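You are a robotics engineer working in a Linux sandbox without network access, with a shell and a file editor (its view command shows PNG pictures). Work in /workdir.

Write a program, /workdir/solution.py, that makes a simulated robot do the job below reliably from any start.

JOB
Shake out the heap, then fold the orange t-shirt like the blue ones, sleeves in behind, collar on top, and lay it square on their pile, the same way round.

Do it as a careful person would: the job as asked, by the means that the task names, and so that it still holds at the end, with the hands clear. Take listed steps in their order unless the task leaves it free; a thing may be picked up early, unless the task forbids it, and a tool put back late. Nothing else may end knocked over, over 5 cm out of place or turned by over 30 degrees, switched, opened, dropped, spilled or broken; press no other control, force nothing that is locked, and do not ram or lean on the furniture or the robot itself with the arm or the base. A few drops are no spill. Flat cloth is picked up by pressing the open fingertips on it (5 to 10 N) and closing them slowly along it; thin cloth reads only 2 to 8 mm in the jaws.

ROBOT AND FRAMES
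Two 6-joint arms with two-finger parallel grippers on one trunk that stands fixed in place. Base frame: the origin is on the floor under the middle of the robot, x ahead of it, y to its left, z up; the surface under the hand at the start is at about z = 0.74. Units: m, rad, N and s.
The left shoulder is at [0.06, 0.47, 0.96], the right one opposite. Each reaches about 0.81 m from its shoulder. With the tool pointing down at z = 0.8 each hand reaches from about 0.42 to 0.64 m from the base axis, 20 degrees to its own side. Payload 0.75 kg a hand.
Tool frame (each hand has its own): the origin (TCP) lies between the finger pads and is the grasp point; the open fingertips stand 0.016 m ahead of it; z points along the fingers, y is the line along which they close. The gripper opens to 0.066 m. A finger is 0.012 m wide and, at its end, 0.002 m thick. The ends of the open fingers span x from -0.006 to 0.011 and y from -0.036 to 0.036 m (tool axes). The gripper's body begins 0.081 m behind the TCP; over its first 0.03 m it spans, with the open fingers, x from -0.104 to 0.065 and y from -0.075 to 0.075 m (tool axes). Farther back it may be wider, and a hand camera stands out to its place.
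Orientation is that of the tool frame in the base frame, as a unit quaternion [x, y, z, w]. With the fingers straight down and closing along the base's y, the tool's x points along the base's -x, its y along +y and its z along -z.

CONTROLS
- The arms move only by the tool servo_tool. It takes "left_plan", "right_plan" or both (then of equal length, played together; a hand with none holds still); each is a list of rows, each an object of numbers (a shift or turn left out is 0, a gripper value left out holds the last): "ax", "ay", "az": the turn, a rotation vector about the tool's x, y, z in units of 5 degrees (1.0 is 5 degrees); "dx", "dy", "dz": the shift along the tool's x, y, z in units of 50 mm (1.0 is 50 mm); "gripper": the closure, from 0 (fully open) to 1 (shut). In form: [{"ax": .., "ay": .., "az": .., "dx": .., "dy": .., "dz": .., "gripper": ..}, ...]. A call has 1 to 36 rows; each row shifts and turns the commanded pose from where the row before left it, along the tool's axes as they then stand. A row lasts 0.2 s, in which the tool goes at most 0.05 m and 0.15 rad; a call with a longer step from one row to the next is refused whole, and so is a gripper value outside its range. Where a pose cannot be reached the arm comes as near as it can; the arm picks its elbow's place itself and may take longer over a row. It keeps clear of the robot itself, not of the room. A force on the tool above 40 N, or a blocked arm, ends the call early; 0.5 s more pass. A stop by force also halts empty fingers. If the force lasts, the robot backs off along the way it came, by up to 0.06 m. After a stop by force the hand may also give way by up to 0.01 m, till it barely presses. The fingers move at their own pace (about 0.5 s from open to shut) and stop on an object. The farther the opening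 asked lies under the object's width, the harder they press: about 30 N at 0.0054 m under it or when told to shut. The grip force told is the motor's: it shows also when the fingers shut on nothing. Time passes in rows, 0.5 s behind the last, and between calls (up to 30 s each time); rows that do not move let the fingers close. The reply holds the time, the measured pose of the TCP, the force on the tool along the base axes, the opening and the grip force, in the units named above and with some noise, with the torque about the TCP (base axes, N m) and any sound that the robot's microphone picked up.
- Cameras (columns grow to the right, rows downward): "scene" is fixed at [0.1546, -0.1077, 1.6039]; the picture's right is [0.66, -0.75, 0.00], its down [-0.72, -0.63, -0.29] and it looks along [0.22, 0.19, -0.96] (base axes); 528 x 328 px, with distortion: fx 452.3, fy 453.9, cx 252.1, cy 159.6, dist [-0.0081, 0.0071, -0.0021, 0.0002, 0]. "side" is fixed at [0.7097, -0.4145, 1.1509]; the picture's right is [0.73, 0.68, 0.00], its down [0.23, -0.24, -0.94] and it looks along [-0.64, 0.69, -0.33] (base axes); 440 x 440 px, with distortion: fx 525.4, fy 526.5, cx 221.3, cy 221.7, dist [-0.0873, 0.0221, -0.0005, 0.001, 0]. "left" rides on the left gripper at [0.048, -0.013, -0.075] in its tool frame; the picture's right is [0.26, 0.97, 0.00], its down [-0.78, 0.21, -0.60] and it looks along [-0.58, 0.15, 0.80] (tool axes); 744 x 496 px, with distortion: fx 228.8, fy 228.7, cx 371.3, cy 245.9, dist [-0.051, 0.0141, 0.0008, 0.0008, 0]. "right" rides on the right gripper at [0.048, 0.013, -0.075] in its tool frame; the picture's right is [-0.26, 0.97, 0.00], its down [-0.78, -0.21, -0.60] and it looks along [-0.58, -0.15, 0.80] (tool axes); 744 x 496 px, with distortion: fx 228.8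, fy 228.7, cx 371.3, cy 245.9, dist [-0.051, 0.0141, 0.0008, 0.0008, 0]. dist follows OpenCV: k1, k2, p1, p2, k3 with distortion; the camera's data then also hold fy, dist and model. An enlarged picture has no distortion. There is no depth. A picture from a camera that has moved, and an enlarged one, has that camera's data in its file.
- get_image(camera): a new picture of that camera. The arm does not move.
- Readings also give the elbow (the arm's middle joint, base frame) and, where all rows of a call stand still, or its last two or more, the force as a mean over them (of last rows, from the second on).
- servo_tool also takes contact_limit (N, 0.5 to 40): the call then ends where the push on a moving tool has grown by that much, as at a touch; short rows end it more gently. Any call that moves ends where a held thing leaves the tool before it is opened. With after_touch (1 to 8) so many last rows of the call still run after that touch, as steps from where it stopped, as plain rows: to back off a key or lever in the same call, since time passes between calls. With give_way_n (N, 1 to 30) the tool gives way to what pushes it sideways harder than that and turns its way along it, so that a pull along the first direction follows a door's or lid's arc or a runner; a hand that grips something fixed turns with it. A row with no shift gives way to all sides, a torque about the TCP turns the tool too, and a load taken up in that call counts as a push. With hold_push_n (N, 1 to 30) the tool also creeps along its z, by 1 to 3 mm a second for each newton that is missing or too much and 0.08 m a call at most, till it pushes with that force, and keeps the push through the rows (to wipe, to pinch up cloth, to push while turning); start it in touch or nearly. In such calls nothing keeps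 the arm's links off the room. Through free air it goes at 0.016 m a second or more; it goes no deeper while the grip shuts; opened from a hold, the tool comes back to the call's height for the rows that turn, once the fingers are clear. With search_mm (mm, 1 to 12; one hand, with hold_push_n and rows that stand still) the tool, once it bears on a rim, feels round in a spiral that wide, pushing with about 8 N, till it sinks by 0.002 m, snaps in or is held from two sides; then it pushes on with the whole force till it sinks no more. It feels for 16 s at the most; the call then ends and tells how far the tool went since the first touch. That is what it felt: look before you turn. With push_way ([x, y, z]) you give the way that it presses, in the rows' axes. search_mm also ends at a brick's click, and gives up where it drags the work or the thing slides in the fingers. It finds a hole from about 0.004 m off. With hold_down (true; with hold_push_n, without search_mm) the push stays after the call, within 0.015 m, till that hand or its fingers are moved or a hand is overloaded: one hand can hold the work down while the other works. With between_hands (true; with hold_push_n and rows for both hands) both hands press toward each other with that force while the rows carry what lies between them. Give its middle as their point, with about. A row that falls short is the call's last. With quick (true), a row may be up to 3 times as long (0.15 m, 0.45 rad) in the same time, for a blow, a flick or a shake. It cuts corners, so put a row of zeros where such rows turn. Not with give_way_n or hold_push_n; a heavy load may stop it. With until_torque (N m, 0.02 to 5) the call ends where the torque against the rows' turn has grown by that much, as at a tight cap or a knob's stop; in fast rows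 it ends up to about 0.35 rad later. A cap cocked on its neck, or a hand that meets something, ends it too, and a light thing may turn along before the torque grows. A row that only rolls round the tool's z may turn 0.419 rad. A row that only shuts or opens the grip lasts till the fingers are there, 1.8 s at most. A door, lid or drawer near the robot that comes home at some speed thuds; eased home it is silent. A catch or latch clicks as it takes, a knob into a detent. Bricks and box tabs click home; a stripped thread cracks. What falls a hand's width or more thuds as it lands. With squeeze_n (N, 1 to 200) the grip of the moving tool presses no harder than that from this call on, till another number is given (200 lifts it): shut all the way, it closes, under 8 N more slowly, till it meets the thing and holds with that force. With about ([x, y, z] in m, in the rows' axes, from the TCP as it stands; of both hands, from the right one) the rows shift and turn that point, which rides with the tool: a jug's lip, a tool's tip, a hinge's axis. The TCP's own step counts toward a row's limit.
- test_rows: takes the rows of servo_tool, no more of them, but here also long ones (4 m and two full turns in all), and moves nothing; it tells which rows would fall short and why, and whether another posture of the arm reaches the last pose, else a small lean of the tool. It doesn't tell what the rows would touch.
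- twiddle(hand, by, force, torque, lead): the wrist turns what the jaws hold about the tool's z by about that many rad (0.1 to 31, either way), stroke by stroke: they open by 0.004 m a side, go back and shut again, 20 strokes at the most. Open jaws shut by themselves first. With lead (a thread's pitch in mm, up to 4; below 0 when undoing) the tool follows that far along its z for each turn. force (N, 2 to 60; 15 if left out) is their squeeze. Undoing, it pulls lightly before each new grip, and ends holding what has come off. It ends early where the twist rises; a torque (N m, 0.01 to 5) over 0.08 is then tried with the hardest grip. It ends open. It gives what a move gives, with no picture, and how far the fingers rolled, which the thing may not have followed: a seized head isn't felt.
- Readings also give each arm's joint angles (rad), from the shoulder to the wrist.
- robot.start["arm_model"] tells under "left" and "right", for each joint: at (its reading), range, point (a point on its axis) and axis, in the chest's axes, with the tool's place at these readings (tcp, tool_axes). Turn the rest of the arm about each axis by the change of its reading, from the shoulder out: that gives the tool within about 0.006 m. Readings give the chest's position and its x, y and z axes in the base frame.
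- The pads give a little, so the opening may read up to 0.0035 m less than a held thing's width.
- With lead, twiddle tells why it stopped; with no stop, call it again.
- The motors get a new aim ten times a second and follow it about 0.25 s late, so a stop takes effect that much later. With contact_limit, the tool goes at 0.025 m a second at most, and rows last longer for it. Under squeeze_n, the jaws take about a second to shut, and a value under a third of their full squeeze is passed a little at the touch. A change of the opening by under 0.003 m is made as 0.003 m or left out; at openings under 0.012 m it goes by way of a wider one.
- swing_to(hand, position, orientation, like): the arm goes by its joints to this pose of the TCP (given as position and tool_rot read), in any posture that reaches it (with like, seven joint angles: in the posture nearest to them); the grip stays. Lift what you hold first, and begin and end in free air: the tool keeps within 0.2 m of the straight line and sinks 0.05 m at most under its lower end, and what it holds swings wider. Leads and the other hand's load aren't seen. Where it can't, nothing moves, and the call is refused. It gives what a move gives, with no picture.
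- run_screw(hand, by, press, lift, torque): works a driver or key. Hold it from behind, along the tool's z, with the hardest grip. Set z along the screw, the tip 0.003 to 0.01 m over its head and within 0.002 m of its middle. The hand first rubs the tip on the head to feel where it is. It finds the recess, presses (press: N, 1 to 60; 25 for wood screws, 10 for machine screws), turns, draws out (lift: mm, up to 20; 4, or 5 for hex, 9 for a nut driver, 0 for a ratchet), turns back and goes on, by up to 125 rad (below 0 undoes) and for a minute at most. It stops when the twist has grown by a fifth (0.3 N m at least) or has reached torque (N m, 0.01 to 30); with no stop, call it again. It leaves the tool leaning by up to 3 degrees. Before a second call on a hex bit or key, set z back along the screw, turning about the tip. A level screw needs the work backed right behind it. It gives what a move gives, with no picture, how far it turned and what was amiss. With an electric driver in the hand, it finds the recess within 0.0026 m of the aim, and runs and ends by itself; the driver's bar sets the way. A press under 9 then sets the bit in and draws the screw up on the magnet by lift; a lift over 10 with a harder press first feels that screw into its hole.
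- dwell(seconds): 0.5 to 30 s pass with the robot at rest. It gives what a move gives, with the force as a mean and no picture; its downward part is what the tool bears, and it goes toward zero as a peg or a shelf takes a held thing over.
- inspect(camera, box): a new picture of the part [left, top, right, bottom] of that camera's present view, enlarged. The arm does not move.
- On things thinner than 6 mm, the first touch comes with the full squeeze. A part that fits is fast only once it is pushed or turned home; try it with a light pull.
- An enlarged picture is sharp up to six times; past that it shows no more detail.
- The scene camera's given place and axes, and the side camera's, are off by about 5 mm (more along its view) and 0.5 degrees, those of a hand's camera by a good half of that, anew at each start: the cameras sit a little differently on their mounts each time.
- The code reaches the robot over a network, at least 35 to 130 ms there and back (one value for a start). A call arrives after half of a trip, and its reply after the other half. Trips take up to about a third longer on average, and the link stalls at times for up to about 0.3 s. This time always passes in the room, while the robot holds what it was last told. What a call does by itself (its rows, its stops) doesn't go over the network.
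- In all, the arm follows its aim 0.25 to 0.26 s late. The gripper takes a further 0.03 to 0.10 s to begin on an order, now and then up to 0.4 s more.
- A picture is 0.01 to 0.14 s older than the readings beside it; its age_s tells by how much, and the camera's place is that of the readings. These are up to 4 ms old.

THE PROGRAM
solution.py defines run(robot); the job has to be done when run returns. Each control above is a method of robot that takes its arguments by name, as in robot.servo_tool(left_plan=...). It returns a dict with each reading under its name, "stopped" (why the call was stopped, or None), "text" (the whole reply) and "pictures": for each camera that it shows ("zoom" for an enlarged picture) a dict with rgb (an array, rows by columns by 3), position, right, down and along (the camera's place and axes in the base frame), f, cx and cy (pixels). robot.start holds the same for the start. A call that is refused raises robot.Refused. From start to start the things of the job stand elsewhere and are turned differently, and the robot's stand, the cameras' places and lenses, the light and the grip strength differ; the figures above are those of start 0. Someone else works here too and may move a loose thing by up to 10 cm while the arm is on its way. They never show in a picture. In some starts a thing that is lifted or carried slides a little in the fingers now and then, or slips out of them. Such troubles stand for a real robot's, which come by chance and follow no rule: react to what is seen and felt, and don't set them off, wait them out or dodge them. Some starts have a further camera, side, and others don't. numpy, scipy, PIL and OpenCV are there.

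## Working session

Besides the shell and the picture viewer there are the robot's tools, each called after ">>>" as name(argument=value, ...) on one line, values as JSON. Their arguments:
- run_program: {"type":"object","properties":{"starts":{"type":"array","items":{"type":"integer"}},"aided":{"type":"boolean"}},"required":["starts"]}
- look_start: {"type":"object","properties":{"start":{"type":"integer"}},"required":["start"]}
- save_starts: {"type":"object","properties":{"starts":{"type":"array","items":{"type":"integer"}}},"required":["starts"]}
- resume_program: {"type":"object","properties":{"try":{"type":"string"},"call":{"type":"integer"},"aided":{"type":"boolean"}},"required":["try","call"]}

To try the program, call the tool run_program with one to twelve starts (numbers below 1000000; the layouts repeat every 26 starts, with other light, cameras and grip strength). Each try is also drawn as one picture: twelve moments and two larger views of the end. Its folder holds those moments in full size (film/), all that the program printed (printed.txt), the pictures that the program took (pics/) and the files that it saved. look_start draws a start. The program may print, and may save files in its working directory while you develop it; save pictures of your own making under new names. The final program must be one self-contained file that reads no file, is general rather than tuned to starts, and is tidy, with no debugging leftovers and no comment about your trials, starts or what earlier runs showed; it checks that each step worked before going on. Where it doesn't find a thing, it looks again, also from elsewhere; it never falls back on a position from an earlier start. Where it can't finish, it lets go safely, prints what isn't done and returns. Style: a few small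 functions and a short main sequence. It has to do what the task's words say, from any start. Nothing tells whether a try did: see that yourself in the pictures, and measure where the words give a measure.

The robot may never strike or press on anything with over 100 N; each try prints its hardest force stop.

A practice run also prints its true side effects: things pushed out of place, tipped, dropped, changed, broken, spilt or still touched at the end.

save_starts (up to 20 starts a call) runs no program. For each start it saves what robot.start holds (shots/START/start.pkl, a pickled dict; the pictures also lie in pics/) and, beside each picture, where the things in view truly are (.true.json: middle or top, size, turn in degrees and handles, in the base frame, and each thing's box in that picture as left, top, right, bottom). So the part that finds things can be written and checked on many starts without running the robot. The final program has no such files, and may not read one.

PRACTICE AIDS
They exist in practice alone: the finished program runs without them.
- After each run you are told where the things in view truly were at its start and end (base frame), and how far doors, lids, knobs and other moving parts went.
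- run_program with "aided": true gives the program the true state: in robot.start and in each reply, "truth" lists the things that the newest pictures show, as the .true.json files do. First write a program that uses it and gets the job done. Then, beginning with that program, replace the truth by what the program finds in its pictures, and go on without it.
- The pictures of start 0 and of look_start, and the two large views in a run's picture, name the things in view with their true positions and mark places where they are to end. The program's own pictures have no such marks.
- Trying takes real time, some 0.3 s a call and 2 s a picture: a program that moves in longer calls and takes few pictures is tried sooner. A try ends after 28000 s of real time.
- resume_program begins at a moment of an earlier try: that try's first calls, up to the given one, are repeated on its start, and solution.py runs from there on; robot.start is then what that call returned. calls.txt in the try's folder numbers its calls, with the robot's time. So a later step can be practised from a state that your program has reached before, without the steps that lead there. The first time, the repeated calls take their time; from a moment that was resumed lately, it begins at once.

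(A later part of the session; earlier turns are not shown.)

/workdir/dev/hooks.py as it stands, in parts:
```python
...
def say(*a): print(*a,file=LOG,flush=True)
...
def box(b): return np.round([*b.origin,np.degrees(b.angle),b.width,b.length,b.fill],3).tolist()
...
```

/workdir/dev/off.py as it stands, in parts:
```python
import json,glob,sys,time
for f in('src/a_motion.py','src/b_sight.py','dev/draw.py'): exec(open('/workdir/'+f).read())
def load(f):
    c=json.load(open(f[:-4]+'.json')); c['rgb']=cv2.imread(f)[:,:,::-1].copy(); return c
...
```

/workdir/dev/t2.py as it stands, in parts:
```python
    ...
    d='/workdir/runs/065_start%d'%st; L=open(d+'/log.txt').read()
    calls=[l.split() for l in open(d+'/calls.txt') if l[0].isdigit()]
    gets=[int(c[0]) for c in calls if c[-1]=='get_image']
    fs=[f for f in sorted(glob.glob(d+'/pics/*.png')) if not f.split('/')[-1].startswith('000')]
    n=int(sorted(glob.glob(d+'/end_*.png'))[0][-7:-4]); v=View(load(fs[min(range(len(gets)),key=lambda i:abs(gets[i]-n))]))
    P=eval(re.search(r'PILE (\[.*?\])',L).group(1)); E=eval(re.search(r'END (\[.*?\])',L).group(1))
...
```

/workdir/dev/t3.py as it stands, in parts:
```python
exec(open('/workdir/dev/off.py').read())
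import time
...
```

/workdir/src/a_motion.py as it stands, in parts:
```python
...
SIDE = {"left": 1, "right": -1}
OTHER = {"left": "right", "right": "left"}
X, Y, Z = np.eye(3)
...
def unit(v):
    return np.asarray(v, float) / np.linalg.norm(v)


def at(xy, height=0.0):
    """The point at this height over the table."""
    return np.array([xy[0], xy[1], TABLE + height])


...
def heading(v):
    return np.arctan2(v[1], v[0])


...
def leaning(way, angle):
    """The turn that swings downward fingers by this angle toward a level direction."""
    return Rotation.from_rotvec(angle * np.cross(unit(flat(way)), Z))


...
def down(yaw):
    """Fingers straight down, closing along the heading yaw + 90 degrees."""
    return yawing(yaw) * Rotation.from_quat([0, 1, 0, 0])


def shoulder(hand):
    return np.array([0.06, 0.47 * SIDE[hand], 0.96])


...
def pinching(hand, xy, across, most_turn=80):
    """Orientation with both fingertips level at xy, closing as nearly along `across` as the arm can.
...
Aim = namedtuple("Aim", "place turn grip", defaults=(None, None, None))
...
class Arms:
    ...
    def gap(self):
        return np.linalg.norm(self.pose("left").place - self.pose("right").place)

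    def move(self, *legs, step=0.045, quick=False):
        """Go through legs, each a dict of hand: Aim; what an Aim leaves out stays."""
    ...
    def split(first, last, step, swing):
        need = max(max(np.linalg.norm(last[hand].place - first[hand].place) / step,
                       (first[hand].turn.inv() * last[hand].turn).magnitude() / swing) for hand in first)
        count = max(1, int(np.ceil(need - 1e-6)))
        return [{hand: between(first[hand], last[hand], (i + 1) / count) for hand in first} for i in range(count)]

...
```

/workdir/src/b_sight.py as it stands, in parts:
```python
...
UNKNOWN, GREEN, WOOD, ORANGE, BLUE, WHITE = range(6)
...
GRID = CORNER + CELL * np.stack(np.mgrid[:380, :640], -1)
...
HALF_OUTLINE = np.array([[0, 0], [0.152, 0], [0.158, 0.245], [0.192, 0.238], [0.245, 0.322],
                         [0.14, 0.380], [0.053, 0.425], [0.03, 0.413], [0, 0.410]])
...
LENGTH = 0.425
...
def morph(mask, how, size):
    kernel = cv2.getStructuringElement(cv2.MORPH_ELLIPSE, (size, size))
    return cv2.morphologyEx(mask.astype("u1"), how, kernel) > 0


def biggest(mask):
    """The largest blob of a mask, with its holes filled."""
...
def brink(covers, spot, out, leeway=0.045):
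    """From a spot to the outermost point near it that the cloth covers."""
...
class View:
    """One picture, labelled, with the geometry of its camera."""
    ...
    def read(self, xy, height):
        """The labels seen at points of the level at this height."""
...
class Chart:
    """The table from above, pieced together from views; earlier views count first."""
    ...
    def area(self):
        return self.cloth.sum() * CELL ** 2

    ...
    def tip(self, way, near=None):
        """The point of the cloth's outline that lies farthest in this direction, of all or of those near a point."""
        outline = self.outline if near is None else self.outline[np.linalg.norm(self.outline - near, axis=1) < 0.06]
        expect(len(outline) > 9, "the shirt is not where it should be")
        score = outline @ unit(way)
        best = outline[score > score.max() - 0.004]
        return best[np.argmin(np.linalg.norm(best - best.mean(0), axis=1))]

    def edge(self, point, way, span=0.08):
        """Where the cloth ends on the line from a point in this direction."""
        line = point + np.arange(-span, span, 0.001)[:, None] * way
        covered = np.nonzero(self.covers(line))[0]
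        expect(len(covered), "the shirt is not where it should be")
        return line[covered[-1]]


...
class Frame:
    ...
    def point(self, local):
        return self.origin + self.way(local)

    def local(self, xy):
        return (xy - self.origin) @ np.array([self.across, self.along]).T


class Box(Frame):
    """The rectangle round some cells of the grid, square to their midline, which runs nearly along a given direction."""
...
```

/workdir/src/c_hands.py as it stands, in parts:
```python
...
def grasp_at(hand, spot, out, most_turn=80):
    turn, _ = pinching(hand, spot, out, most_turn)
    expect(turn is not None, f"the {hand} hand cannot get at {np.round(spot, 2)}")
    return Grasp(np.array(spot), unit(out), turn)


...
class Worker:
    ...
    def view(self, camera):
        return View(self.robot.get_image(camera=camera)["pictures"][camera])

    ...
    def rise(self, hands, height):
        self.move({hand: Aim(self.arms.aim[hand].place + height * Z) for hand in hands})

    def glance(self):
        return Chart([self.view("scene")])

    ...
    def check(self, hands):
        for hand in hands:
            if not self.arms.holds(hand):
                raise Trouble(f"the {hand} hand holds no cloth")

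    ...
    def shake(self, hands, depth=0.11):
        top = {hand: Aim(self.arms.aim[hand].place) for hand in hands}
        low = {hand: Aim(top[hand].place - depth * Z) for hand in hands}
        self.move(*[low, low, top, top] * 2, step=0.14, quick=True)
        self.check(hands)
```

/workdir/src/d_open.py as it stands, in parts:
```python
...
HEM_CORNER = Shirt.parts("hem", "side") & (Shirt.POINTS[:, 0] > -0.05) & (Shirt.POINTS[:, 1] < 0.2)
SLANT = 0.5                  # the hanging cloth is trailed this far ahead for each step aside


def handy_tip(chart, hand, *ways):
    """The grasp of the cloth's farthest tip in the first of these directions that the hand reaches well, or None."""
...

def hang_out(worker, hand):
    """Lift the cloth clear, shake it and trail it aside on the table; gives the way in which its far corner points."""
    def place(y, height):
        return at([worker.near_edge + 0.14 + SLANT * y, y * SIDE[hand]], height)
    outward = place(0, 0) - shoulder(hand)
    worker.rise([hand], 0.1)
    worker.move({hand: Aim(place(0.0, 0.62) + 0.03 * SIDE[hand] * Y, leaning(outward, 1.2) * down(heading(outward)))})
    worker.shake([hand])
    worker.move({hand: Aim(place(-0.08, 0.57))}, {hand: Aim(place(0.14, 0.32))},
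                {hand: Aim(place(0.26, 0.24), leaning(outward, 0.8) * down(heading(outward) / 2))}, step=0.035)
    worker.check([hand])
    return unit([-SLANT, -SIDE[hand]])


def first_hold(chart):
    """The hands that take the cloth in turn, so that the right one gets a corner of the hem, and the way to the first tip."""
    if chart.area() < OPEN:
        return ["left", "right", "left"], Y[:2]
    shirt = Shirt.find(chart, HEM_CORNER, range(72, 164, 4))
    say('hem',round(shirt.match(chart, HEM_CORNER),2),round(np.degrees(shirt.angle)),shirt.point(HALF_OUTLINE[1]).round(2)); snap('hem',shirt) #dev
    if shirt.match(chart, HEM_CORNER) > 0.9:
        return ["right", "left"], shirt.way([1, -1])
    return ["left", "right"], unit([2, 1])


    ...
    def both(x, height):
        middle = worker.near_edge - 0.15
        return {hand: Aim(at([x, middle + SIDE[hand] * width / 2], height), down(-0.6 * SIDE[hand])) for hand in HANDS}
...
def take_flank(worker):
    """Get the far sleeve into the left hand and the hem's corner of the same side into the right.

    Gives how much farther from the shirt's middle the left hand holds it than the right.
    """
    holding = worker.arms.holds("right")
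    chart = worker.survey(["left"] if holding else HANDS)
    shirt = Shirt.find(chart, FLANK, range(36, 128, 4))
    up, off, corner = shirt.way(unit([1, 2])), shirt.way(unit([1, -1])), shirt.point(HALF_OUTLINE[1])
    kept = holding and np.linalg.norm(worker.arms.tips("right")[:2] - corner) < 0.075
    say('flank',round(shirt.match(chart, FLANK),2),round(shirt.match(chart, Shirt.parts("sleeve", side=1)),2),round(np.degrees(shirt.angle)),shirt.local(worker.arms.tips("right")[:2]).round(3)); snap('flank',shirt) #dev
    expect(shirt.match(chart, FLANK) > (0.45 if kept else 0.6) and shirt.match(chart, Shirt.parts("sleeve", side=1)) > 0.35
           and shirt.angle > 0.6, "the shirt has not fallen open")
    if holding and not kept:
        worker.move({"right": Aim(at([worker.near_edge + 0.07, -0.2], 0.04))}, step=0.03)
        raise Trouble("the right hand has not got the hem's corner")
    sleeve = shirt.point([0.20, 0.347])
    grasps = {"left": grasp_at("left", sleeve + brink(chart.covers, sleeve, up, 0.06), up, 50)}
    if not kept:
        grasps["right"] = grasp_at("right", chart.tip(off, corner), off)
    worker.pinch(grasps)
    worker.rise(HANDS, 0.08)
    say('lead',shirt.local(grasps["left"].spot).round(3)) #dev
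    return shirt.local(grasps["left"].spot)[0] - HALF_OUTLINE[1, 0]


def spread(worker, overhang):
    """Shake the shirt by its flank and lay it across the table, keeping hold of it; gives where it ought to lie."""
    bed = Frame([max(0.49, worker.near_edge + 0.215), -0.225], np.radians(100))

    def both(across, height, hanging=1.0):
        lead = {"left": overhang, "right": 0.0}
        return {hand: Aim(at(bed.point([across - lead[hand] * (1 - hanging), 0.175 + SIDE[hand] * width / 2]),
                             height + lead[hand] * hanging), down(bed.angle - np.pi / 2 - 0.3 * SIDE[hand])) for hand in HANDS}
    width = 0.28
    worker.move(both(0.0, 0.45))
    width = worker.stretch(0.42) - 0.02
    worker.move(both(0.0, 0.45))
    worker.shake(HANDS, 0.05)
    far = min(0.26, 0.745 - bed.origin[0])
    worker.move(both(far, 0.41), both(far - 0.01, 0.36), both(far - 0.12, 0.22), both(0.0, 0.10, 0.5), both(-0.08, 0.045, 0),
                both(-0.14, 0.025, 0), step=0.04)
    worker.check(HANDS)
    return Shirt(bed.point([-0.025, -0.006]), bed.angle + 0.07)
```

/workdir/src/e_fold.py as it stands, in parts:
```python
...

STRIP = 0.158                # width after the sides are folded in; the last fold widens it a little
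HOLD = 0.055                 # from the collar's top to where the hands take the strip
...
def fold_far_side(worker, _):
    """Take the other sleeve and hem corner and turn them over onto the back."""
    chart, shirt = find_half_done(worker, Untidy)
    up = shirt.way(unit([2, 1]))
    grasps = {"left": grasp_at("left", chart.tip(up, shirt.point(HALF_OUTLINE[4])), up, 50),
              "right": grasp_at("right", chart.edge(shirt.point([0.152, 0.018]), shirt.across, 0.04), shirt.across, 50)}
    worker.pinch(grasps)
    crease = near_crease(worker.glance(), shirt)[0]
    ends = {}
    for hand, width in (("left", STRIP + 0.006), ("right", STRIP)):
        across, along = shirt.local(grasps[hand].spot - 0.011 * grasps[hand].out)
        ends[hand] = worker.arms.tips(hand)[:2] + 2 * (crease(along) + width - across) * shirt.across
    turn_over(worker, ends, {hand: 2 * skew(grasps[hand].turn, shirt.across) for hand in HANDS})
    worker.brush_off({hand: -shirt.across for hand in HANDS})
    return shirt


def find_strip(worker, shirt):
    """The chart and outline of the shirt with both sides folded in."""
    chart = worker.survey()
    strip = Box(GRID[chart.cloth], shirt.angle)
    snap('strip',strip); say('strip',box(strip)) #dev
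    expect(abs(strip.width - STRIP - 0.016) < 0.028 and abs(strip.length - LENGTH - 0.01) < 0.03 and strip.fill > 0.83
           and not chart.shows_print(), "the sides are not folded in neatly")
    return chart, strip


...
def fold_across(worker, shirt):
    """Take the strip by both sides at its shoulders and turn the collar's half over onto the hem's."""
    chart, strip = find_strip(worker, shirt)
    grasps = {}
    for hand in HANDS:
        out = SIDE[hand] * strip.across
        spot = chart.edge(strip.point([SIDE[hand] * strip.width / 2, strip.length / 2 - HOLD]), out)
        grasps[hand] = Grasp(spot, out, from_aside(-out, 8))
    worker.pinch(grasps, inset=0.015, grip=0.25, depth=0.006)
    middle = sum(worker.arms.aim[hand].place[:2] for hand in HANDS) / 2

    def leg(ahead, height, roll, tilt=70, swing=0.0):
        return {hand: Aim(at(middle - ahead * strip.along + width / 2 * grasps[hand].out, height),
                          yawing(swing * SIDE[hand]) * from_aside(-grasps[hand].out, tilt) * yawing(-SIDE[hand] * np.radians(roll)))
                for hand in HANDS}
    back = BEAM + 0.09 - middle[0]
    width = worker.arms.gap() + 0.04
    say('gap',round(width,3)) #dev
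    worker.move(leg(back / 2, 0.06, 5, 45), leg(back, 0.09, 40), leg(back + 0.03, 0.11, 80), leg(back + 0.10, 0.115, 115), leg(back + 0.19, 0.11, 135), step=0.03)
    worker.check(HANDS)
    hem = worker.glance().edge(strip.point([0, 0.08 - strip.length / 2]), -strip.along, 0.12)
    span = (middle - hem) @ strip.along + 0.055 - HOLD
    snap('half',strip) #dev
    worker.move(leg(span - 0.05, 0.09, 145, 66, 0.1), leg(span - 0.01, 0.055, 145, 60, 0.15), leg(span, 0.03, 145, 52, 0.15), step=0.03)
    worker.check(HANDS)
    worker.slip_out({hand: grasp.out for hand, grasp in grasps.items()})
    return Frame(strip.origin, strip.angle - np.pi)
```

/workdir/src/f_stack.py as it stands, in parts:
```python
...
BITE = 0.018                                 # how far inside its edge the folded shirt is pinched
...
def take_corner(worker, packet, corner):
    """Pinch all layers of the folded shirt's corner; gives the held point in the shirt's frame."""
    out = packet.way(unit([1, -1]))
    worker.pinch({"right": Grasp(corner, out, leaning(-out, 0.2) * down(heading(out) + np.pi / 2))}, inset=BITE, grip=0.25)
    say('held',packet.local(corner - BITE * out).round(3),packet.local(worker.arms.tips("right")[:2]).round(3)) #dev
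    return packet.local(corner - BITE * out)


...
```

```bash
cd /workdir; mkdir -p old/v067; cp src/*.py old/v067/; python3 - <<'E'
def sub(f,a,b):
    s=open(f).read(); assert s.count(a)==1,(f,a,s.count(a)); open(f,'w').write(s.replace(a,b))
C='src/c_hands.py'; D='src/d_open.py'; F='src/e_fold.py'; S='src/f_stack.py'; M='src/z_main.py'; B='src/b_sight.py'
# opening
s=open(D).read(); i=s.index('def hang_out'); j=s.index('def first_hold')
s=s[:i]+'''def hang_out(worker, hand):
    """Lift the cloth clear, shake it and trail it aside on the table; gives the way in which its far corner points."""
    def place(y, height):
        return at([worker.near_edge + 0.14 + SLANT * y, y * SIDE[hand]], height)
    outward, way = place(0, 0) - shoulder(hand), unit([-SLANT, -SIDE[hand]])
    worker.rise([hand], 0.1)
    for *trail, end in TRAILS:
        worker.move({hand: Aim(place(0.0, 0.62) + 0.03 * SIDE[hand] * Y, leaning(outward, 1.2) * down(heading(outward)))})
        worker.shake([hand])
        worker.move(*[{hand: Aim(place(*point))} for point in trail],
                    {hand: Aim(place(*end), leaning(outward, 0.8) * down(heading(outward) / 2))}, step=0.035)
        worker.check([hand])
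        chart = worker.glance()
        if chart.area() > 0.005 and handy_tip(chart, OTHER[hand], way, -SIDE[hand] * Y[:2]):
            break
        say('short') #dev
    return way


'''+s[j:]
open(D,'w').write(s)
sub(D,'''for each step aside
''','''for each step aside
TRAILS = (((-0.08, 0.57), (0.14, 0.32), (0.26, 0.24)),      # the hand's way (aside, height) for cloth that hangs long
          ((-0.12, 0.36), (0.04, 0.19), (0.19, 0.14)))      # and for cloth that hangs short
''')
sub(D,'return ["left", "right"], unit([2, 1])','return ["left", "right", "left"], unit([2, 1])')
sub(D,'''    sleeve = shirt.point([0.20, 0.347])
    grasps = {"left": grasp_at("left", sleeve + brink(chart.covers, sleeve, up, 0.06), up, 50)}
''','''    for point in shirt.point(np.linspace([0.20, 0.347], HALF_OUTLINE[5], 5)):
        spot = point + brink(chart.covers, point, up, 0.06)
        if pinching("left", spot, up, 50)[0] is not None:
            break
    grasps = {"left": grasp_at("left", spot, up, 50)}
''')
sub(D,'''    say('lead',shirt.local(grasps["left"].spot).round(3)) #dev
    return shirt.local(grasps["left"].spot)[0] - HALF_OUTLINE[1, 0]''','''    say('lead',shirt.local(spot).round(3)) #dev
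    return shirt.local(spot)[0] - HALF_OUTLINE[1, 0]''')
sub(D,'''    worker.move(both(far, 0.41), both(far - 0.01, 0.36), both(far - 0.12, 0.22),''','''    worker.move(both(far, 0.45), both(far - 0.02, 0.36), both(far - 0.12, 0.22),''')
# folding
sub(F,"STRIP = 0.158 ","STRIP = 0.164 ")
sub(F,"chart.tip(up, shirt.point(HALF_OUTLINE[4]))","chart.tip(up, shirt.point([0.22, 0.33]))")
sub(F,"abs(strip.width - STRIP - 0.016) < 0.028 and abs(strip.length - LENGTH - 0.01) < 0.03 and","abs(strip.width - STRIP - 0.012) < 0.026 and abs(strip.length - LENGTH - 0.018) < 0.036 and")
sub(F,"width = worker.arms.gap() + 0.04\n    say('gap',round(width,3))","width = np.linalg.norm(grasps[\"left\"].spot - grasps[\"right\"].spot) + 0.004\n    say('gap',round(width,3),round(worker.arms.gap()+0.04,3))")
# stacking
sub(S,"inset=BITE, grip=0.25)\n    start","inset=BITE, grip=0.25, depth=0.003)\n    start")
E
cat > dev/t5.py <<'E'
exec(open('/workdir/dev/off.py').read())
def bulge(chart,box):
    out=[]
    for side in (-1,1):
        e=[side*box.local(chart.edge(box.point([side*0.07,v]),side*box.across,0.07))[0] for v in np.linspace(-0.4,0.4,33)*box.length]
        out.append(max(e)-np.median(e))
    return out
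def board_ends(view,pile):
    wood=pile.local(GRID[morph(view.read(GRID,0.006)==WOOD,cv2.MORPH_OPEN,3)])
    wood=wood[(np.abs(wood)<[0.155,0.175]).all(1)]
    return np.array([wood.min(0),wood.max(0)]),np.percentile(wood,[1,99],axis=0)
for d in sorted(glob.glob('/workdir/runs/06[67]_*')):
    calls=[l.split() for l in open(d+'/calls.txt') if l[0].isdigit()]
    gets=[int(c[0]) for c in calls if c[-1]=='get_image']
    fs=[f for f in sorted(glob.glob(d+'/pics/*.png')) if not f.split('/')[-1].startswith('000') and 'zoom' not in f]
    pic=dict(zip(gets,fs))
    tops=sorted(glob.glob(d+'/top_*.png')); ends=sorted(glob.glob(d+'/end_*.png'))
    if not ends or '066' in d and 0: continue
    num=lambda f:int(f.split('_')[-1][:3])
    for e in ends:
        t=[x for x in tops if num(x)<num(e)][-1]
        if num(t) not in pic or num(e) not in pic: print(d,'?',num(t),num(e)); continue
        v0=View(load(pic[num(t)])); pile=Box(GRID[biggest(v0.read(GRID,0.03)==BLUE)],0)
        v=View(load(pic[num(e)])); c=Chart([v],0.065); p=Box(GRID[c.cloth],pile.angle)
        a,b=board_ends(v0,pile),board_ends(v,pile)
        print(d[-11:],num(e),'bulge',np.round(bulge(c,p),3),'board',((b[0]-a[0])*1000).T.round().astype(int).tolist(),((b[1]-a[1])*1000).T.round().astype(int).tolist(),np.round([p.width,p.length,p.fill],3))
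E
timeout 500 python3 dev/t5.py
```

```text
066_start77 144 bulge [0.004 0.004] board [[0, -4], [1, 0]] [[0, -4], [0, 0]] [0.189 0.223 0.893]
066_start78 144 bulge [0.008 0.004] board [[-1, 0], [0, 3]] [[-2, -6], [-1, 2]] [0.198 0.23  0.866]
066_start79 144 bulge [0.002 0.   ] board [[0, 0], [0, 0]] [[0, 0], [0, 0]] [0.178 0.22  0.888]
066_start80 146 bulge [0.002 0.004] board [[0, 2], [2, 2]] [[0, 0], [0, 2]] [0.189 0.228 0.88 ]
066_start81 149 bulge [0.006 0.003] board [[1, 0], [0, 0]] [[0, -3], [0, 0]] [0.202 0.23  0.87 ]
066_start81 161 bulge [0.006 0.004] board [[-4, -4], [2, 2]] [[-4, -6], [2, 2]] [0.201 0.229 0.875]
066_start82 147 bulge [0.002 0.005] board [[-2, -3], [2, 1]] [[0, -5], [0, 1]] [0.191 0.226 0.875]
066_start83 146 bulge [0.008 0.008] board [[0, 0], [0, 0]] [[-1, 0], [0, 1]] [0.21  0.224 0.839]
066_start83 158 bulge [0.008 0.005] board [[0, 0], [3, 3]] [[-1, -2], [2, 3]] [0.2   0.224 0.838]
066_start87 146 bulge [0.015 0.003] board [[0, 2], [2, 0]] [[-1, -1], [0, 1]] [0.2   0.233 0.795]
066_start88 141 bulge [0.006 0.005] board [[-1, 0], [0, 1]] [[-1, 0], [-1, 1]] [0.2   0.242 0.843]
066_start88 153 bulge [0.012 0.007] board [[1, 2], [0, 0]] [[0, -3], [-1, 1]] [0.21  0.242 0.822]
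67_start101 150 bulge [0.009 0.008] board [[-1, 0], [0, 0]] [[-1, -2], [0, 1]] [0.204 0.223 0.836]
067_start89 149 bulge [0.015 0.008] board [[0, -5], [0, 0]] [[0, -8], [-1, -1]] [0.223 0.24  0.765]
067_start89 382 bulge [0.005 0.002] board [[0, 2], [0, 0]] [[0, 0], [0, 0]] [0.201 0.23  0.872]
067_start90 201 bulge [0.01  0.005] board [[0, 0], [0, 2]] [[0, 1], [0, 1]] [0.196 0.233 0.809]
067_start90 213 bulge [0.012 0.004] board [[1, 1], [2, 2]] [[1, 2], [1, 2]] [0.207 0.228 0.819]
067_start91 149 bulge [0.013 0.01 ] board [[0, -3], [0, 0]] [[-1, -4], [0, 0]] [0.207 0.237 0.809]
067_start91 161 bulge [0.01  0.013] board [[5, 5], [25, 25]] [[6, 7], [26, 25]] [0.213 0.233 0.81 ]
067_start91 173 bulge [0.013 0.016] board [[17, 15], [31, 27]] [[16, 16], [31, 28]] [0.211 0.231 0.799]
067_start92 156 bulge [0.006 0.007] board [[0, 0], [1, 0]] [[0, -1], [0, 1]] [0.198 0.224 0.86 ]
067_start92 168 bulge [0.006 0.004] board [[-2, 0], [9, 10]] [[-2, -2], [8, 10]] [0.196 0.225 0.859]
067_start94 151 bulge [0.016 0.006] board [[0, 0], [0, 0]] [[0, -3], [0, 0]] [0.213 0.227 0.814]
067_start96 149 bulge [0.003 0.003] board [[0, -1], [0, 0]] [[-1, 0], [-1, 0]] [0.185 0.225 0.887]
067_start96 159 bulge [0.002 0.001] board [[2, 0], [1, 2]] [[1, -1], [1, 2]] [0.186 0.225 0.89 ]
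067_start96 169 bulge [0.004 0.002] board [[4, 3], [3, 4]] [[3, 2], [2, 3]] [0.185 0.227 0.878]
067_start96 179 bulge [0.003 0.001] board [[4, 4], [4, 6]] [[3, 4], [4, 5]] [0.183 0.225 0.894]
067_start96 191 bulge [0.006 0.003] board [[3, 0], [5, 6]] [[2, 0], [4, 6]] [0.198 0.222 0.87 ]
067_start96 203 bulge [0.005 0.005] board [[-2, -3], [8, 10]] [[-2, -4], [9, 10]] [0.196 0.218 0.88 ]
067_start97 219 bulge [0.014 0.003] board [[1, 0], [0, 0]] [[0, -6], [-1, 0]] [0.215 0.237 0.812]
067_start98 149 bulge [0.011 0.004] board [[0, -6], [0, 0]] [[-1, -8], [-1, 0]] [0.2   0.241 0.847]
067_start99 151 bulge [0.007 0.005] board [[-1, -2], [0, 0]] [[-1, -3], [-1, 0]] [0.206 0.23  0.834]
```

```bash
cd /workdir; wc -l src/*.py; cat src/f_stack.py src/z_main.py; cat dev/t5.py
```

```text
  238 src/a_motion.py
  320 src/b_sight.py
  185 src/c_hands.py
  154 src/d_open.py
  151 src/e_fold.py
  201 src/f_stack.py
   52 src/z_main.py
 1301 total


# ---------------------------------------------------------------- stacking

DIAGONAL = unit([0.53, -0.85])               # the way in which a shirt drawn by its corner keeps square
SIGHT = np.array([-0.025, -0.035, 0.342])    # a point that the right hand's camera sees past the fingers (tool axes)
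BITE = 0.018                                 # how far inside its edge the folded shirt is pinched
NUDGES = 4


def look_down_on(worker, xy, lean=0.0):
    """The right hand's view of a point, with its fingers leaned to the left by this angle, and its wrist's axes."""
    for more in np.radians(range(0, 50, 3)):
        turn = leaning(at(xy) - shoulder("right"), more) * leaning(Y, lean) * down(0)
        place = at(xy, 0.02) - turn.apply(SIGHT)
        if room("right", place, turn) > 0.01:
            break
    worker.move({"right": Aim(place, turn, 0.0)}, step=0.09, quick=True)
    worker.move({"right": Aim()})
    return worker.view("right"), wrist_axes("right", worker.arms.pose("right"))


def true_look(worker, xy):
    """The right hand's view of a point, corrected for the wrist's errors."""
    view, axes = look_down_on(worker, xy)
    return view.turned(worker.wrist_errors @ axes)


def near_corner(view, pile):
    """Where a view shows the pile's right side and near end to meet."""
    across, along = pile.local(GRID[biggest(morph(view.read(GRID, 0.035) == BLUE, cv2.MORPH_OPEN, 3))]).T
    side = across[np.abs(along + pile.length / 2 - 0.045) < 0.012]
    end = along[np.abs(across - pile.width / 2 + 0.05) < 0.02]
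    if not len(side) or not len(end):
        raise Trouble("the pile is not where it was seen")
    return pile.point([side.max(), end.min()])


def pile_in(view):
    """The outline of the folded shirts, its length running toward their collars, and their near corner."""
    pile = Box(GRID[biggest(view.read(GRID, 0.03) == BLUE)], 0)
    top(view,pile,0.04); say('PILE',box(pile)) #dev
    return pile, near_corner(view, pile)


def find_pile(worker):
    """The outline of the folded shirts, and how far off it the fingertips find them."""
    scene = worker.view("scene")
    for xy in ((0.47, -0.48), (0.62, -0.25), (0.45, -0.7)):
        blue = biggest(Chart([look_down_on(worker, xy)[0], scene], 0.03).labels == BLUE)
        if blue.sum() * CELL ** 2 > 0.02:
            break
    else:
        raise Trouble("the pile is not in sight")
    middle = GRID[blue].mean(0)
    views, axes = zip(*[look_down_on(worker, middle, lean) for lean in (0, -0.44, 0.44)])
    worker.wrist_errors = wrist_errors(views, axes)
    rough, corner = pile_in(views[0].turned(worker.wrist_errors @ axes[0]))
    worker.move({"right": tips_at(corner + rough.way([0.013, 0.035]), PILE + 0.05, down(rough.angle))}, step=0.09, quick=True)
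    worker.move({"right": Aim()})
    close_by = near_corner(worker.view("right"), rough)
    worker.rise(["right"], 0.1)
    pile, corner = pile_in(true_look(worker, rough.origin))
    say('drift',(close_by - corner).round(3),np.degrees(worker.wrist_errors).round(1)) #dev
    if np.linalg.norm(close_by - corner) > 0.035 or np.linalg.norm(pile.origin - rough.origin) > 0.015:
        raise Trouble("the pile is not where it was seen")
    return pile, close_by - corner


def neat(chart, packet, pile, slack):
    """Whether the folded shirt is a full rectangle of the pile's size, with its front on top."""
    return max(abs(packet.width - pile.width), abs(packet.length - pile.length)) < slack and packet.fill > 0.78 and chart.shows_print()


def find_packet(worker, xy, angle):
    """The outline of the folded shirt near this point, which has to be of the pile's size, and its near right corner."""
    chart = Chart([true_look(worker, xy)], 0.018)
    packet = Box(GRID[chart.cloth], angle)
    snap('packet',packet); truth(packet); say('packet',box(packet)) #dev
    expect(neat(chart, packet, worker.pile, 0.03), "the shirt is not folded neatly")
    return packet, chart.tip(packet.way([1, -1]))


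def bring_near(worker, packet):
    """Slide the folded shirt to beyond the pile's far left corner, as far ahead as the arm reaches."""
    pile, spot = worker.pile, np.array([0.0, -0.02])
    places = [pile.point([-0.125 - packet.width / 2, ahead]) for ahead in np.arange(0.30, 0.0, -0.01)]
    place = next((xy for xy in places if np.linalg.norm(xy + pile.way(spot) - shoulder("right")[:2]) < 0.715), places[-1])
    goal = Frame(place, pile.angle - 0.8 * max(0, heading(pile.origin - place) - heading(pile.way(DIAGONAL))))
    worker.slide(packet, goal, {"right": spot})
    say('goal',pile.local(goal.origin).round(3),np.degrees(goal.angle-pile.angle).round(1)) #dev
    return goal


def take_corner(worker, packet, corner):
    """Pinch all layers of the folded shirt's corner; gives the held point in the shirt's frame."""
    out = packet.way(unit([1, -1]))
    worker.pinch({"right": Grasp(corner, out, leaning(-out, 0.2) * down(heading(out) + np.pi / 2))}, inset=BITE, grip=0.25)
    say('held',packet.local(corner - BITE * out).round(3),packet.local(worker.arms.tips("right")[:2]).round(3)) #dev
    return packet.local(corner - BITE * out)


def set_down(worker, end, out):
    """Lower the held edge onto the pile at this point, let go of it and leave outward."""
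    end, turn = end - worker.lag("right")[:2], worker.arms.aim["right"].turn
    worker.move({"right": tips_at(end, PILE + 0.016, turn)}, step=0.02)
    worker.check(["right"])
    worker.move({"right": Aim(grip=0.5)})
    worker.move(*[{"right": tips_at(end + way * out, PILE + height, turn)} for way, height in ((0.02, 0.03), (0.03, 0.1))], step=0.025)


def draw_over(worker, packet, end):
    """Draw the held corner to this point, so that the shirt goes along its diagonal up over the pile's corner."""
    pile, way = worker.pile, worker.pile.way(DIAGONAL)
    first, aside = (end - worker.arms.tips("right")[:2]) @ np.array([way, leftward(way)]).T
    yaw = heading(packet.way([1, -1])) - np.clip(packet.angle - pile.angle + 0.8 * aside / first, -0.3, 0.3)
    turn = leaning(-toward(yaw), 0.35) * down(yaw + np.pi / 2)

    def leg(before, height):
        swerve = aside * max(0, before - 0.15) / (first - 0.15)
        return {"right": tips_at(end - before * way - swerve * leftward(way), PILE + height, turn)}
    say('first %.3f aside %.3f askew %.1f yaw %.1f'%(first,aside,np.degrees(packet.angle-pile.angle),np.degrees(yaw-heading(packet.way([1,-1]))))) #dev
    worker.rise(["right"], 0.04)
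    worker.move(leg(first - 0.04, 0.06), leg(0.25, 0.08), leg(0.15, 0.075), leg(0.04, 0.04), step=0.025)
    set_down(worker, end, way)


def stack(worker, shirt):
    """Take the folded shirt by a corner and draw it onto the pile."""
    middle = Box(GRID[worker.survey().cloth], shirt.angle).origin
    worker.pile, drift = find_pile(worker)
    goal = bring_near(worker, find_packet(worker, middle, shirt.angle)[0])
    packet, corner = find_packet(worker, goal.origin, goal.angle)
    held = take_corner(worker, packet, corner)
    try:
        draw_over(worker, packet, worker.pile.point(held + [0.0, 0.003]) + drift)
    except Trouble as trouble:
        raise Untidy(trouble) from None


def pulls(chart, packet, pile):
    """Points of the shirt's edge that can be drawn outward to their places on the pile.

    Each comes with the turn that this gives the shirt, the way out of the shirt there and the way to its place.
    """
    half = np.array([packet.width, packet.length]) / 2
    for out in np.array([[1, 0], [0, 1], [-1, 0], [0, -1]]):
        for aside in np.linspace(-1, 1, 5):
            spot = chart.edge(packet.point(half * out + aside * (half - 0.04) * leftward(out)), packet.way(out))
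            held = packet.local(spot) - BITE * out
            pull = pile.point(held) - packet.point(held)
            on_pile = (np.abs(pile.local(packet.point(held))) < [pile.width / 2 - 0.012, pile.length / 2 - 0.012]).all()
            if on_pile and unit(pull) @ unit(packet.way(held)) > 0.25 and unit(pull) @ packet.way(out) > 0.35:
                yield leftward(packet.way(held)) @ pull / (held @ held + half @ half / 3), spot, packet.way(out), pull


def nudge(worker, yaw, spot, out, pull):
    """Pinch the edge of the shirt that lies on the pile and draw it a little way."""
    worker.pinch({"right": grasp_at("right", spot, out)._replace(level=PILE)}, inset=BITE, grip=0.25, depth=0.003)
    start, turn = worker.arms.tips("right")[:2], worker.arms.aim["right"].turn
    worker.move({"right": tips_at(start, PILE + 0.025, turn)},
                {"right": tips_at(start + 0.7 * pull, PILE + 0.03, yawing(yaw) * turn)}, step=0.015)
    set_down(worker, start + pull, out)


def square_up(worker, _):
    """Look at the shirt on the pile and draw at its edges till they lie on the pile's."""
    pile = worker.pile
    for left in reversed(range(NUDGES + 1)):
        view = true_look(worker, pile.origin)
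        chart = Chart([view], PILE + 0.015)
        packet = Box(GRID[chart.cloth], pile.angle)
        askew, shift = packet.angle - pile.angle, np.linalg.norm(packet.origin - pile.origin)
        ends = np.percentile(pile.local(GRID[chart.cloth]), [0.5, 99.5], axis=0)
        off = np.abs(ends - np.outer([-0.5, 0.5], [pile.width - 0.006, pile.length - 0.006])).max()
        say('END',box(packet),'off',pile.local(packet.origin).round(3),'turn %.1f'%np.degrees(askew),'edges %.3f'%off); top(view,pile,PILE+0.015,'end'); truth(pile) #dev
        expect(shift < 0.09 and neat(chart, packet, pile, 0.045), "the shirt has not got onto the pile")
        choices = sorted(pulls(chart, packet, pile), key=lambda choice: abs(askew + choice[0]))
        if not left or not choices or shift + 0.15 * abs(askew) < 0.019 and off < 0.018:
            break
        say('nudge yaw %.1f'%np.degrees(choices[0][0]),packet.local(choices[0][1]).round(3),(pile.local(pile.origin+choices[0][3])).round(3)) #dev
        nudge(worker, *choices[0])
    bare = morph(chart.labels == BLUE, cv2.MORPH_OPEN, 3) & (chart.distance < 0.1)
    say('bare',chart.distance[bare].max(initial=0).round(3)) #dev
    expect(off < 0.023 and abs(askew) < 0.13 and neat(chart, packet, pile, 0.025) and chart.distance[bare].max(initial=0) < 0.035,
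           "the shirt does not lie square on the pile")


def clear_pile(worker, _):
    """Lift the shirt off the pile again if it lies on it."""
    if worker.pile is None:
        return
    worker.retire()
    chart = Chart([true_look(worker, worker.pile.origin)], PILE + 0.01)
    over = (np.abs(worker.pile.local(GRID)) < [worker.pile.width / 2 - 0.03, worker.pile.length / 2 - 0.03]).all(-1)
    depth = np.where(over, -chart.distance, -1)
    if depth.max() > 0.015:
        middle, out = GRID[np.unravel_index(depth.argmax(), depth.shape)], -worker.pile.along
        spot = chart.edge(middle, out, 0.2)
        worker.pinch({"right": grasp_at("right", middle, out)._replace(spot=spot, level=PILE + 0.003)}, np.linalg.norm(spot - middle))
        bring_over(worker, "right")


# ---------------------------------------------------------------- the job

STEPS = ((clear_pile, "taking the shirt off the pile again"), (shake_out, "shaking the shirt out"),
         (lay_flat, "spreading it and folding its first side in"), (fold_far_side, "folding its second side in"),
         (turn_strip, "turning it"), (fold_across, "folding it in half"),
         (stack, "laying it on the pile"), (square_up, "squaring it with the pile"))
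ROUNDS, TRIES = 8, 5


def let_go_safely(worker):
    for _ in range(TRIES):
        try:
            return worker.release()
        except Trouble as trouble:
            print(f"Letting go: {trouble}.")


def persist(worker, step, shirt):
    """Do a step, and do it again after a miss or a slip."""
    for left in reversed(range(TRIES)):
        say('STEP',step.__name__,CALLS[0],'t=%.0f'%worker.arms.readings['time']) #dev
        try:
            return step(worker, shirt)
        except Trouble as trouble:
            say('TROUBLE',trouble) #dev
            let_go_safely(worker)
            if isinstance(trouble, Untidy) or not left:
                raise


def work_through(worker, steps=STEPS, shirt=None):
    """Go through the steps once; gives the names of those that are not done."""
    for index, (step, name) in enumerate(steps):
        try:
            shirt = persist(worker, step, shirt)
        except Trouble as trouble:
            print(f"While {name}: {trouble}.")
            return [name for _, name in steps[index:]]
    return []


def run(robot):
    worker = Worker(robot)
    worker.near_edge = worker.survey().near_edge()
    for _ in range(ROUNDS):
        undone = work_through(worker)
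        if not undone:
            break
    let_go_safely(worker)
    print("Not done: " + "; ".join(undone) + "." if undone else "The shirt lies folded on the pile.")
exec(open('/workdir/dev/off.py').read())
def bulge(chart,box):
    out=[]
    for side in (-1,1):
        e=[side*box.local(chart.edge(box.point([side*0.07,v]),side*box.across,0.07))[0] for v in np.linspace(-0.4,0.4,33)*box.length]
        out.append(max(e)-np.median(e))
    return out
def board_ends(view,pile):
    wood=pile.local(GRID[morph(view.read(GRID,0.006)==WOOD,cv2.MORPH_OPEN,3)])
    wood=wood[(np.abs(wood)<[0.155,0.175]).all(1)]
    return np.array([wood.min(0),wood.max(0)]),np.percentile(wood,[1,99],axis=0)
for d in sorted(glob.glob('/workdir/runs/06[67]_*')):
    calls=[l.split() for l in open(d+'/calls.txt') if l[0].isdigit()]
    gets=[int(c[0]) for c in calls if c[-1]=='get_image']
    fs=[f for f in sorted(glob.glob(d+'/pics/*.png')) if not f.split('/')[-1].startswith('000') and 'zoom' not in f]
    pic=dict(zip(gets,fs))
    tops=sorted(glob.glob(d+'/top_*.png')); ends=sorted(glob.glob(d+'/end_*.png'))
    if not ends or '066' in d and 0: continue
    num=lambda f:int(f.split('_')[-1][:3])
    for e in ends:
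        t=[x for x in tops if num(x)<num(e)][-1]
        if num(t) not in pic or num(e) not in pic: print(d,'?',num(t),num(e)); continue
        v0=View(load(pic[num(t)])); pile=Box(GRID[biggest(v0.read(GRID,0.03)==BLUE)],0)
        v=View(load(pic[num(e)])); c=Chart([v],0.065); p=Box(GRID[c.cloth],pile.angle)
        a,b=board_ends(v0,pile),board_ends(v,pile)
        print(d[-11:],num(e),'bulge',np.round(bulge(c,p),3),'board',((b[0]-a[0])*1000).T.round().astype(int).tolist(),((b[1]-a[1])*1000).T.round().astype(int).tolist(),np.round([p.width,p.length,p.fill],3))
```

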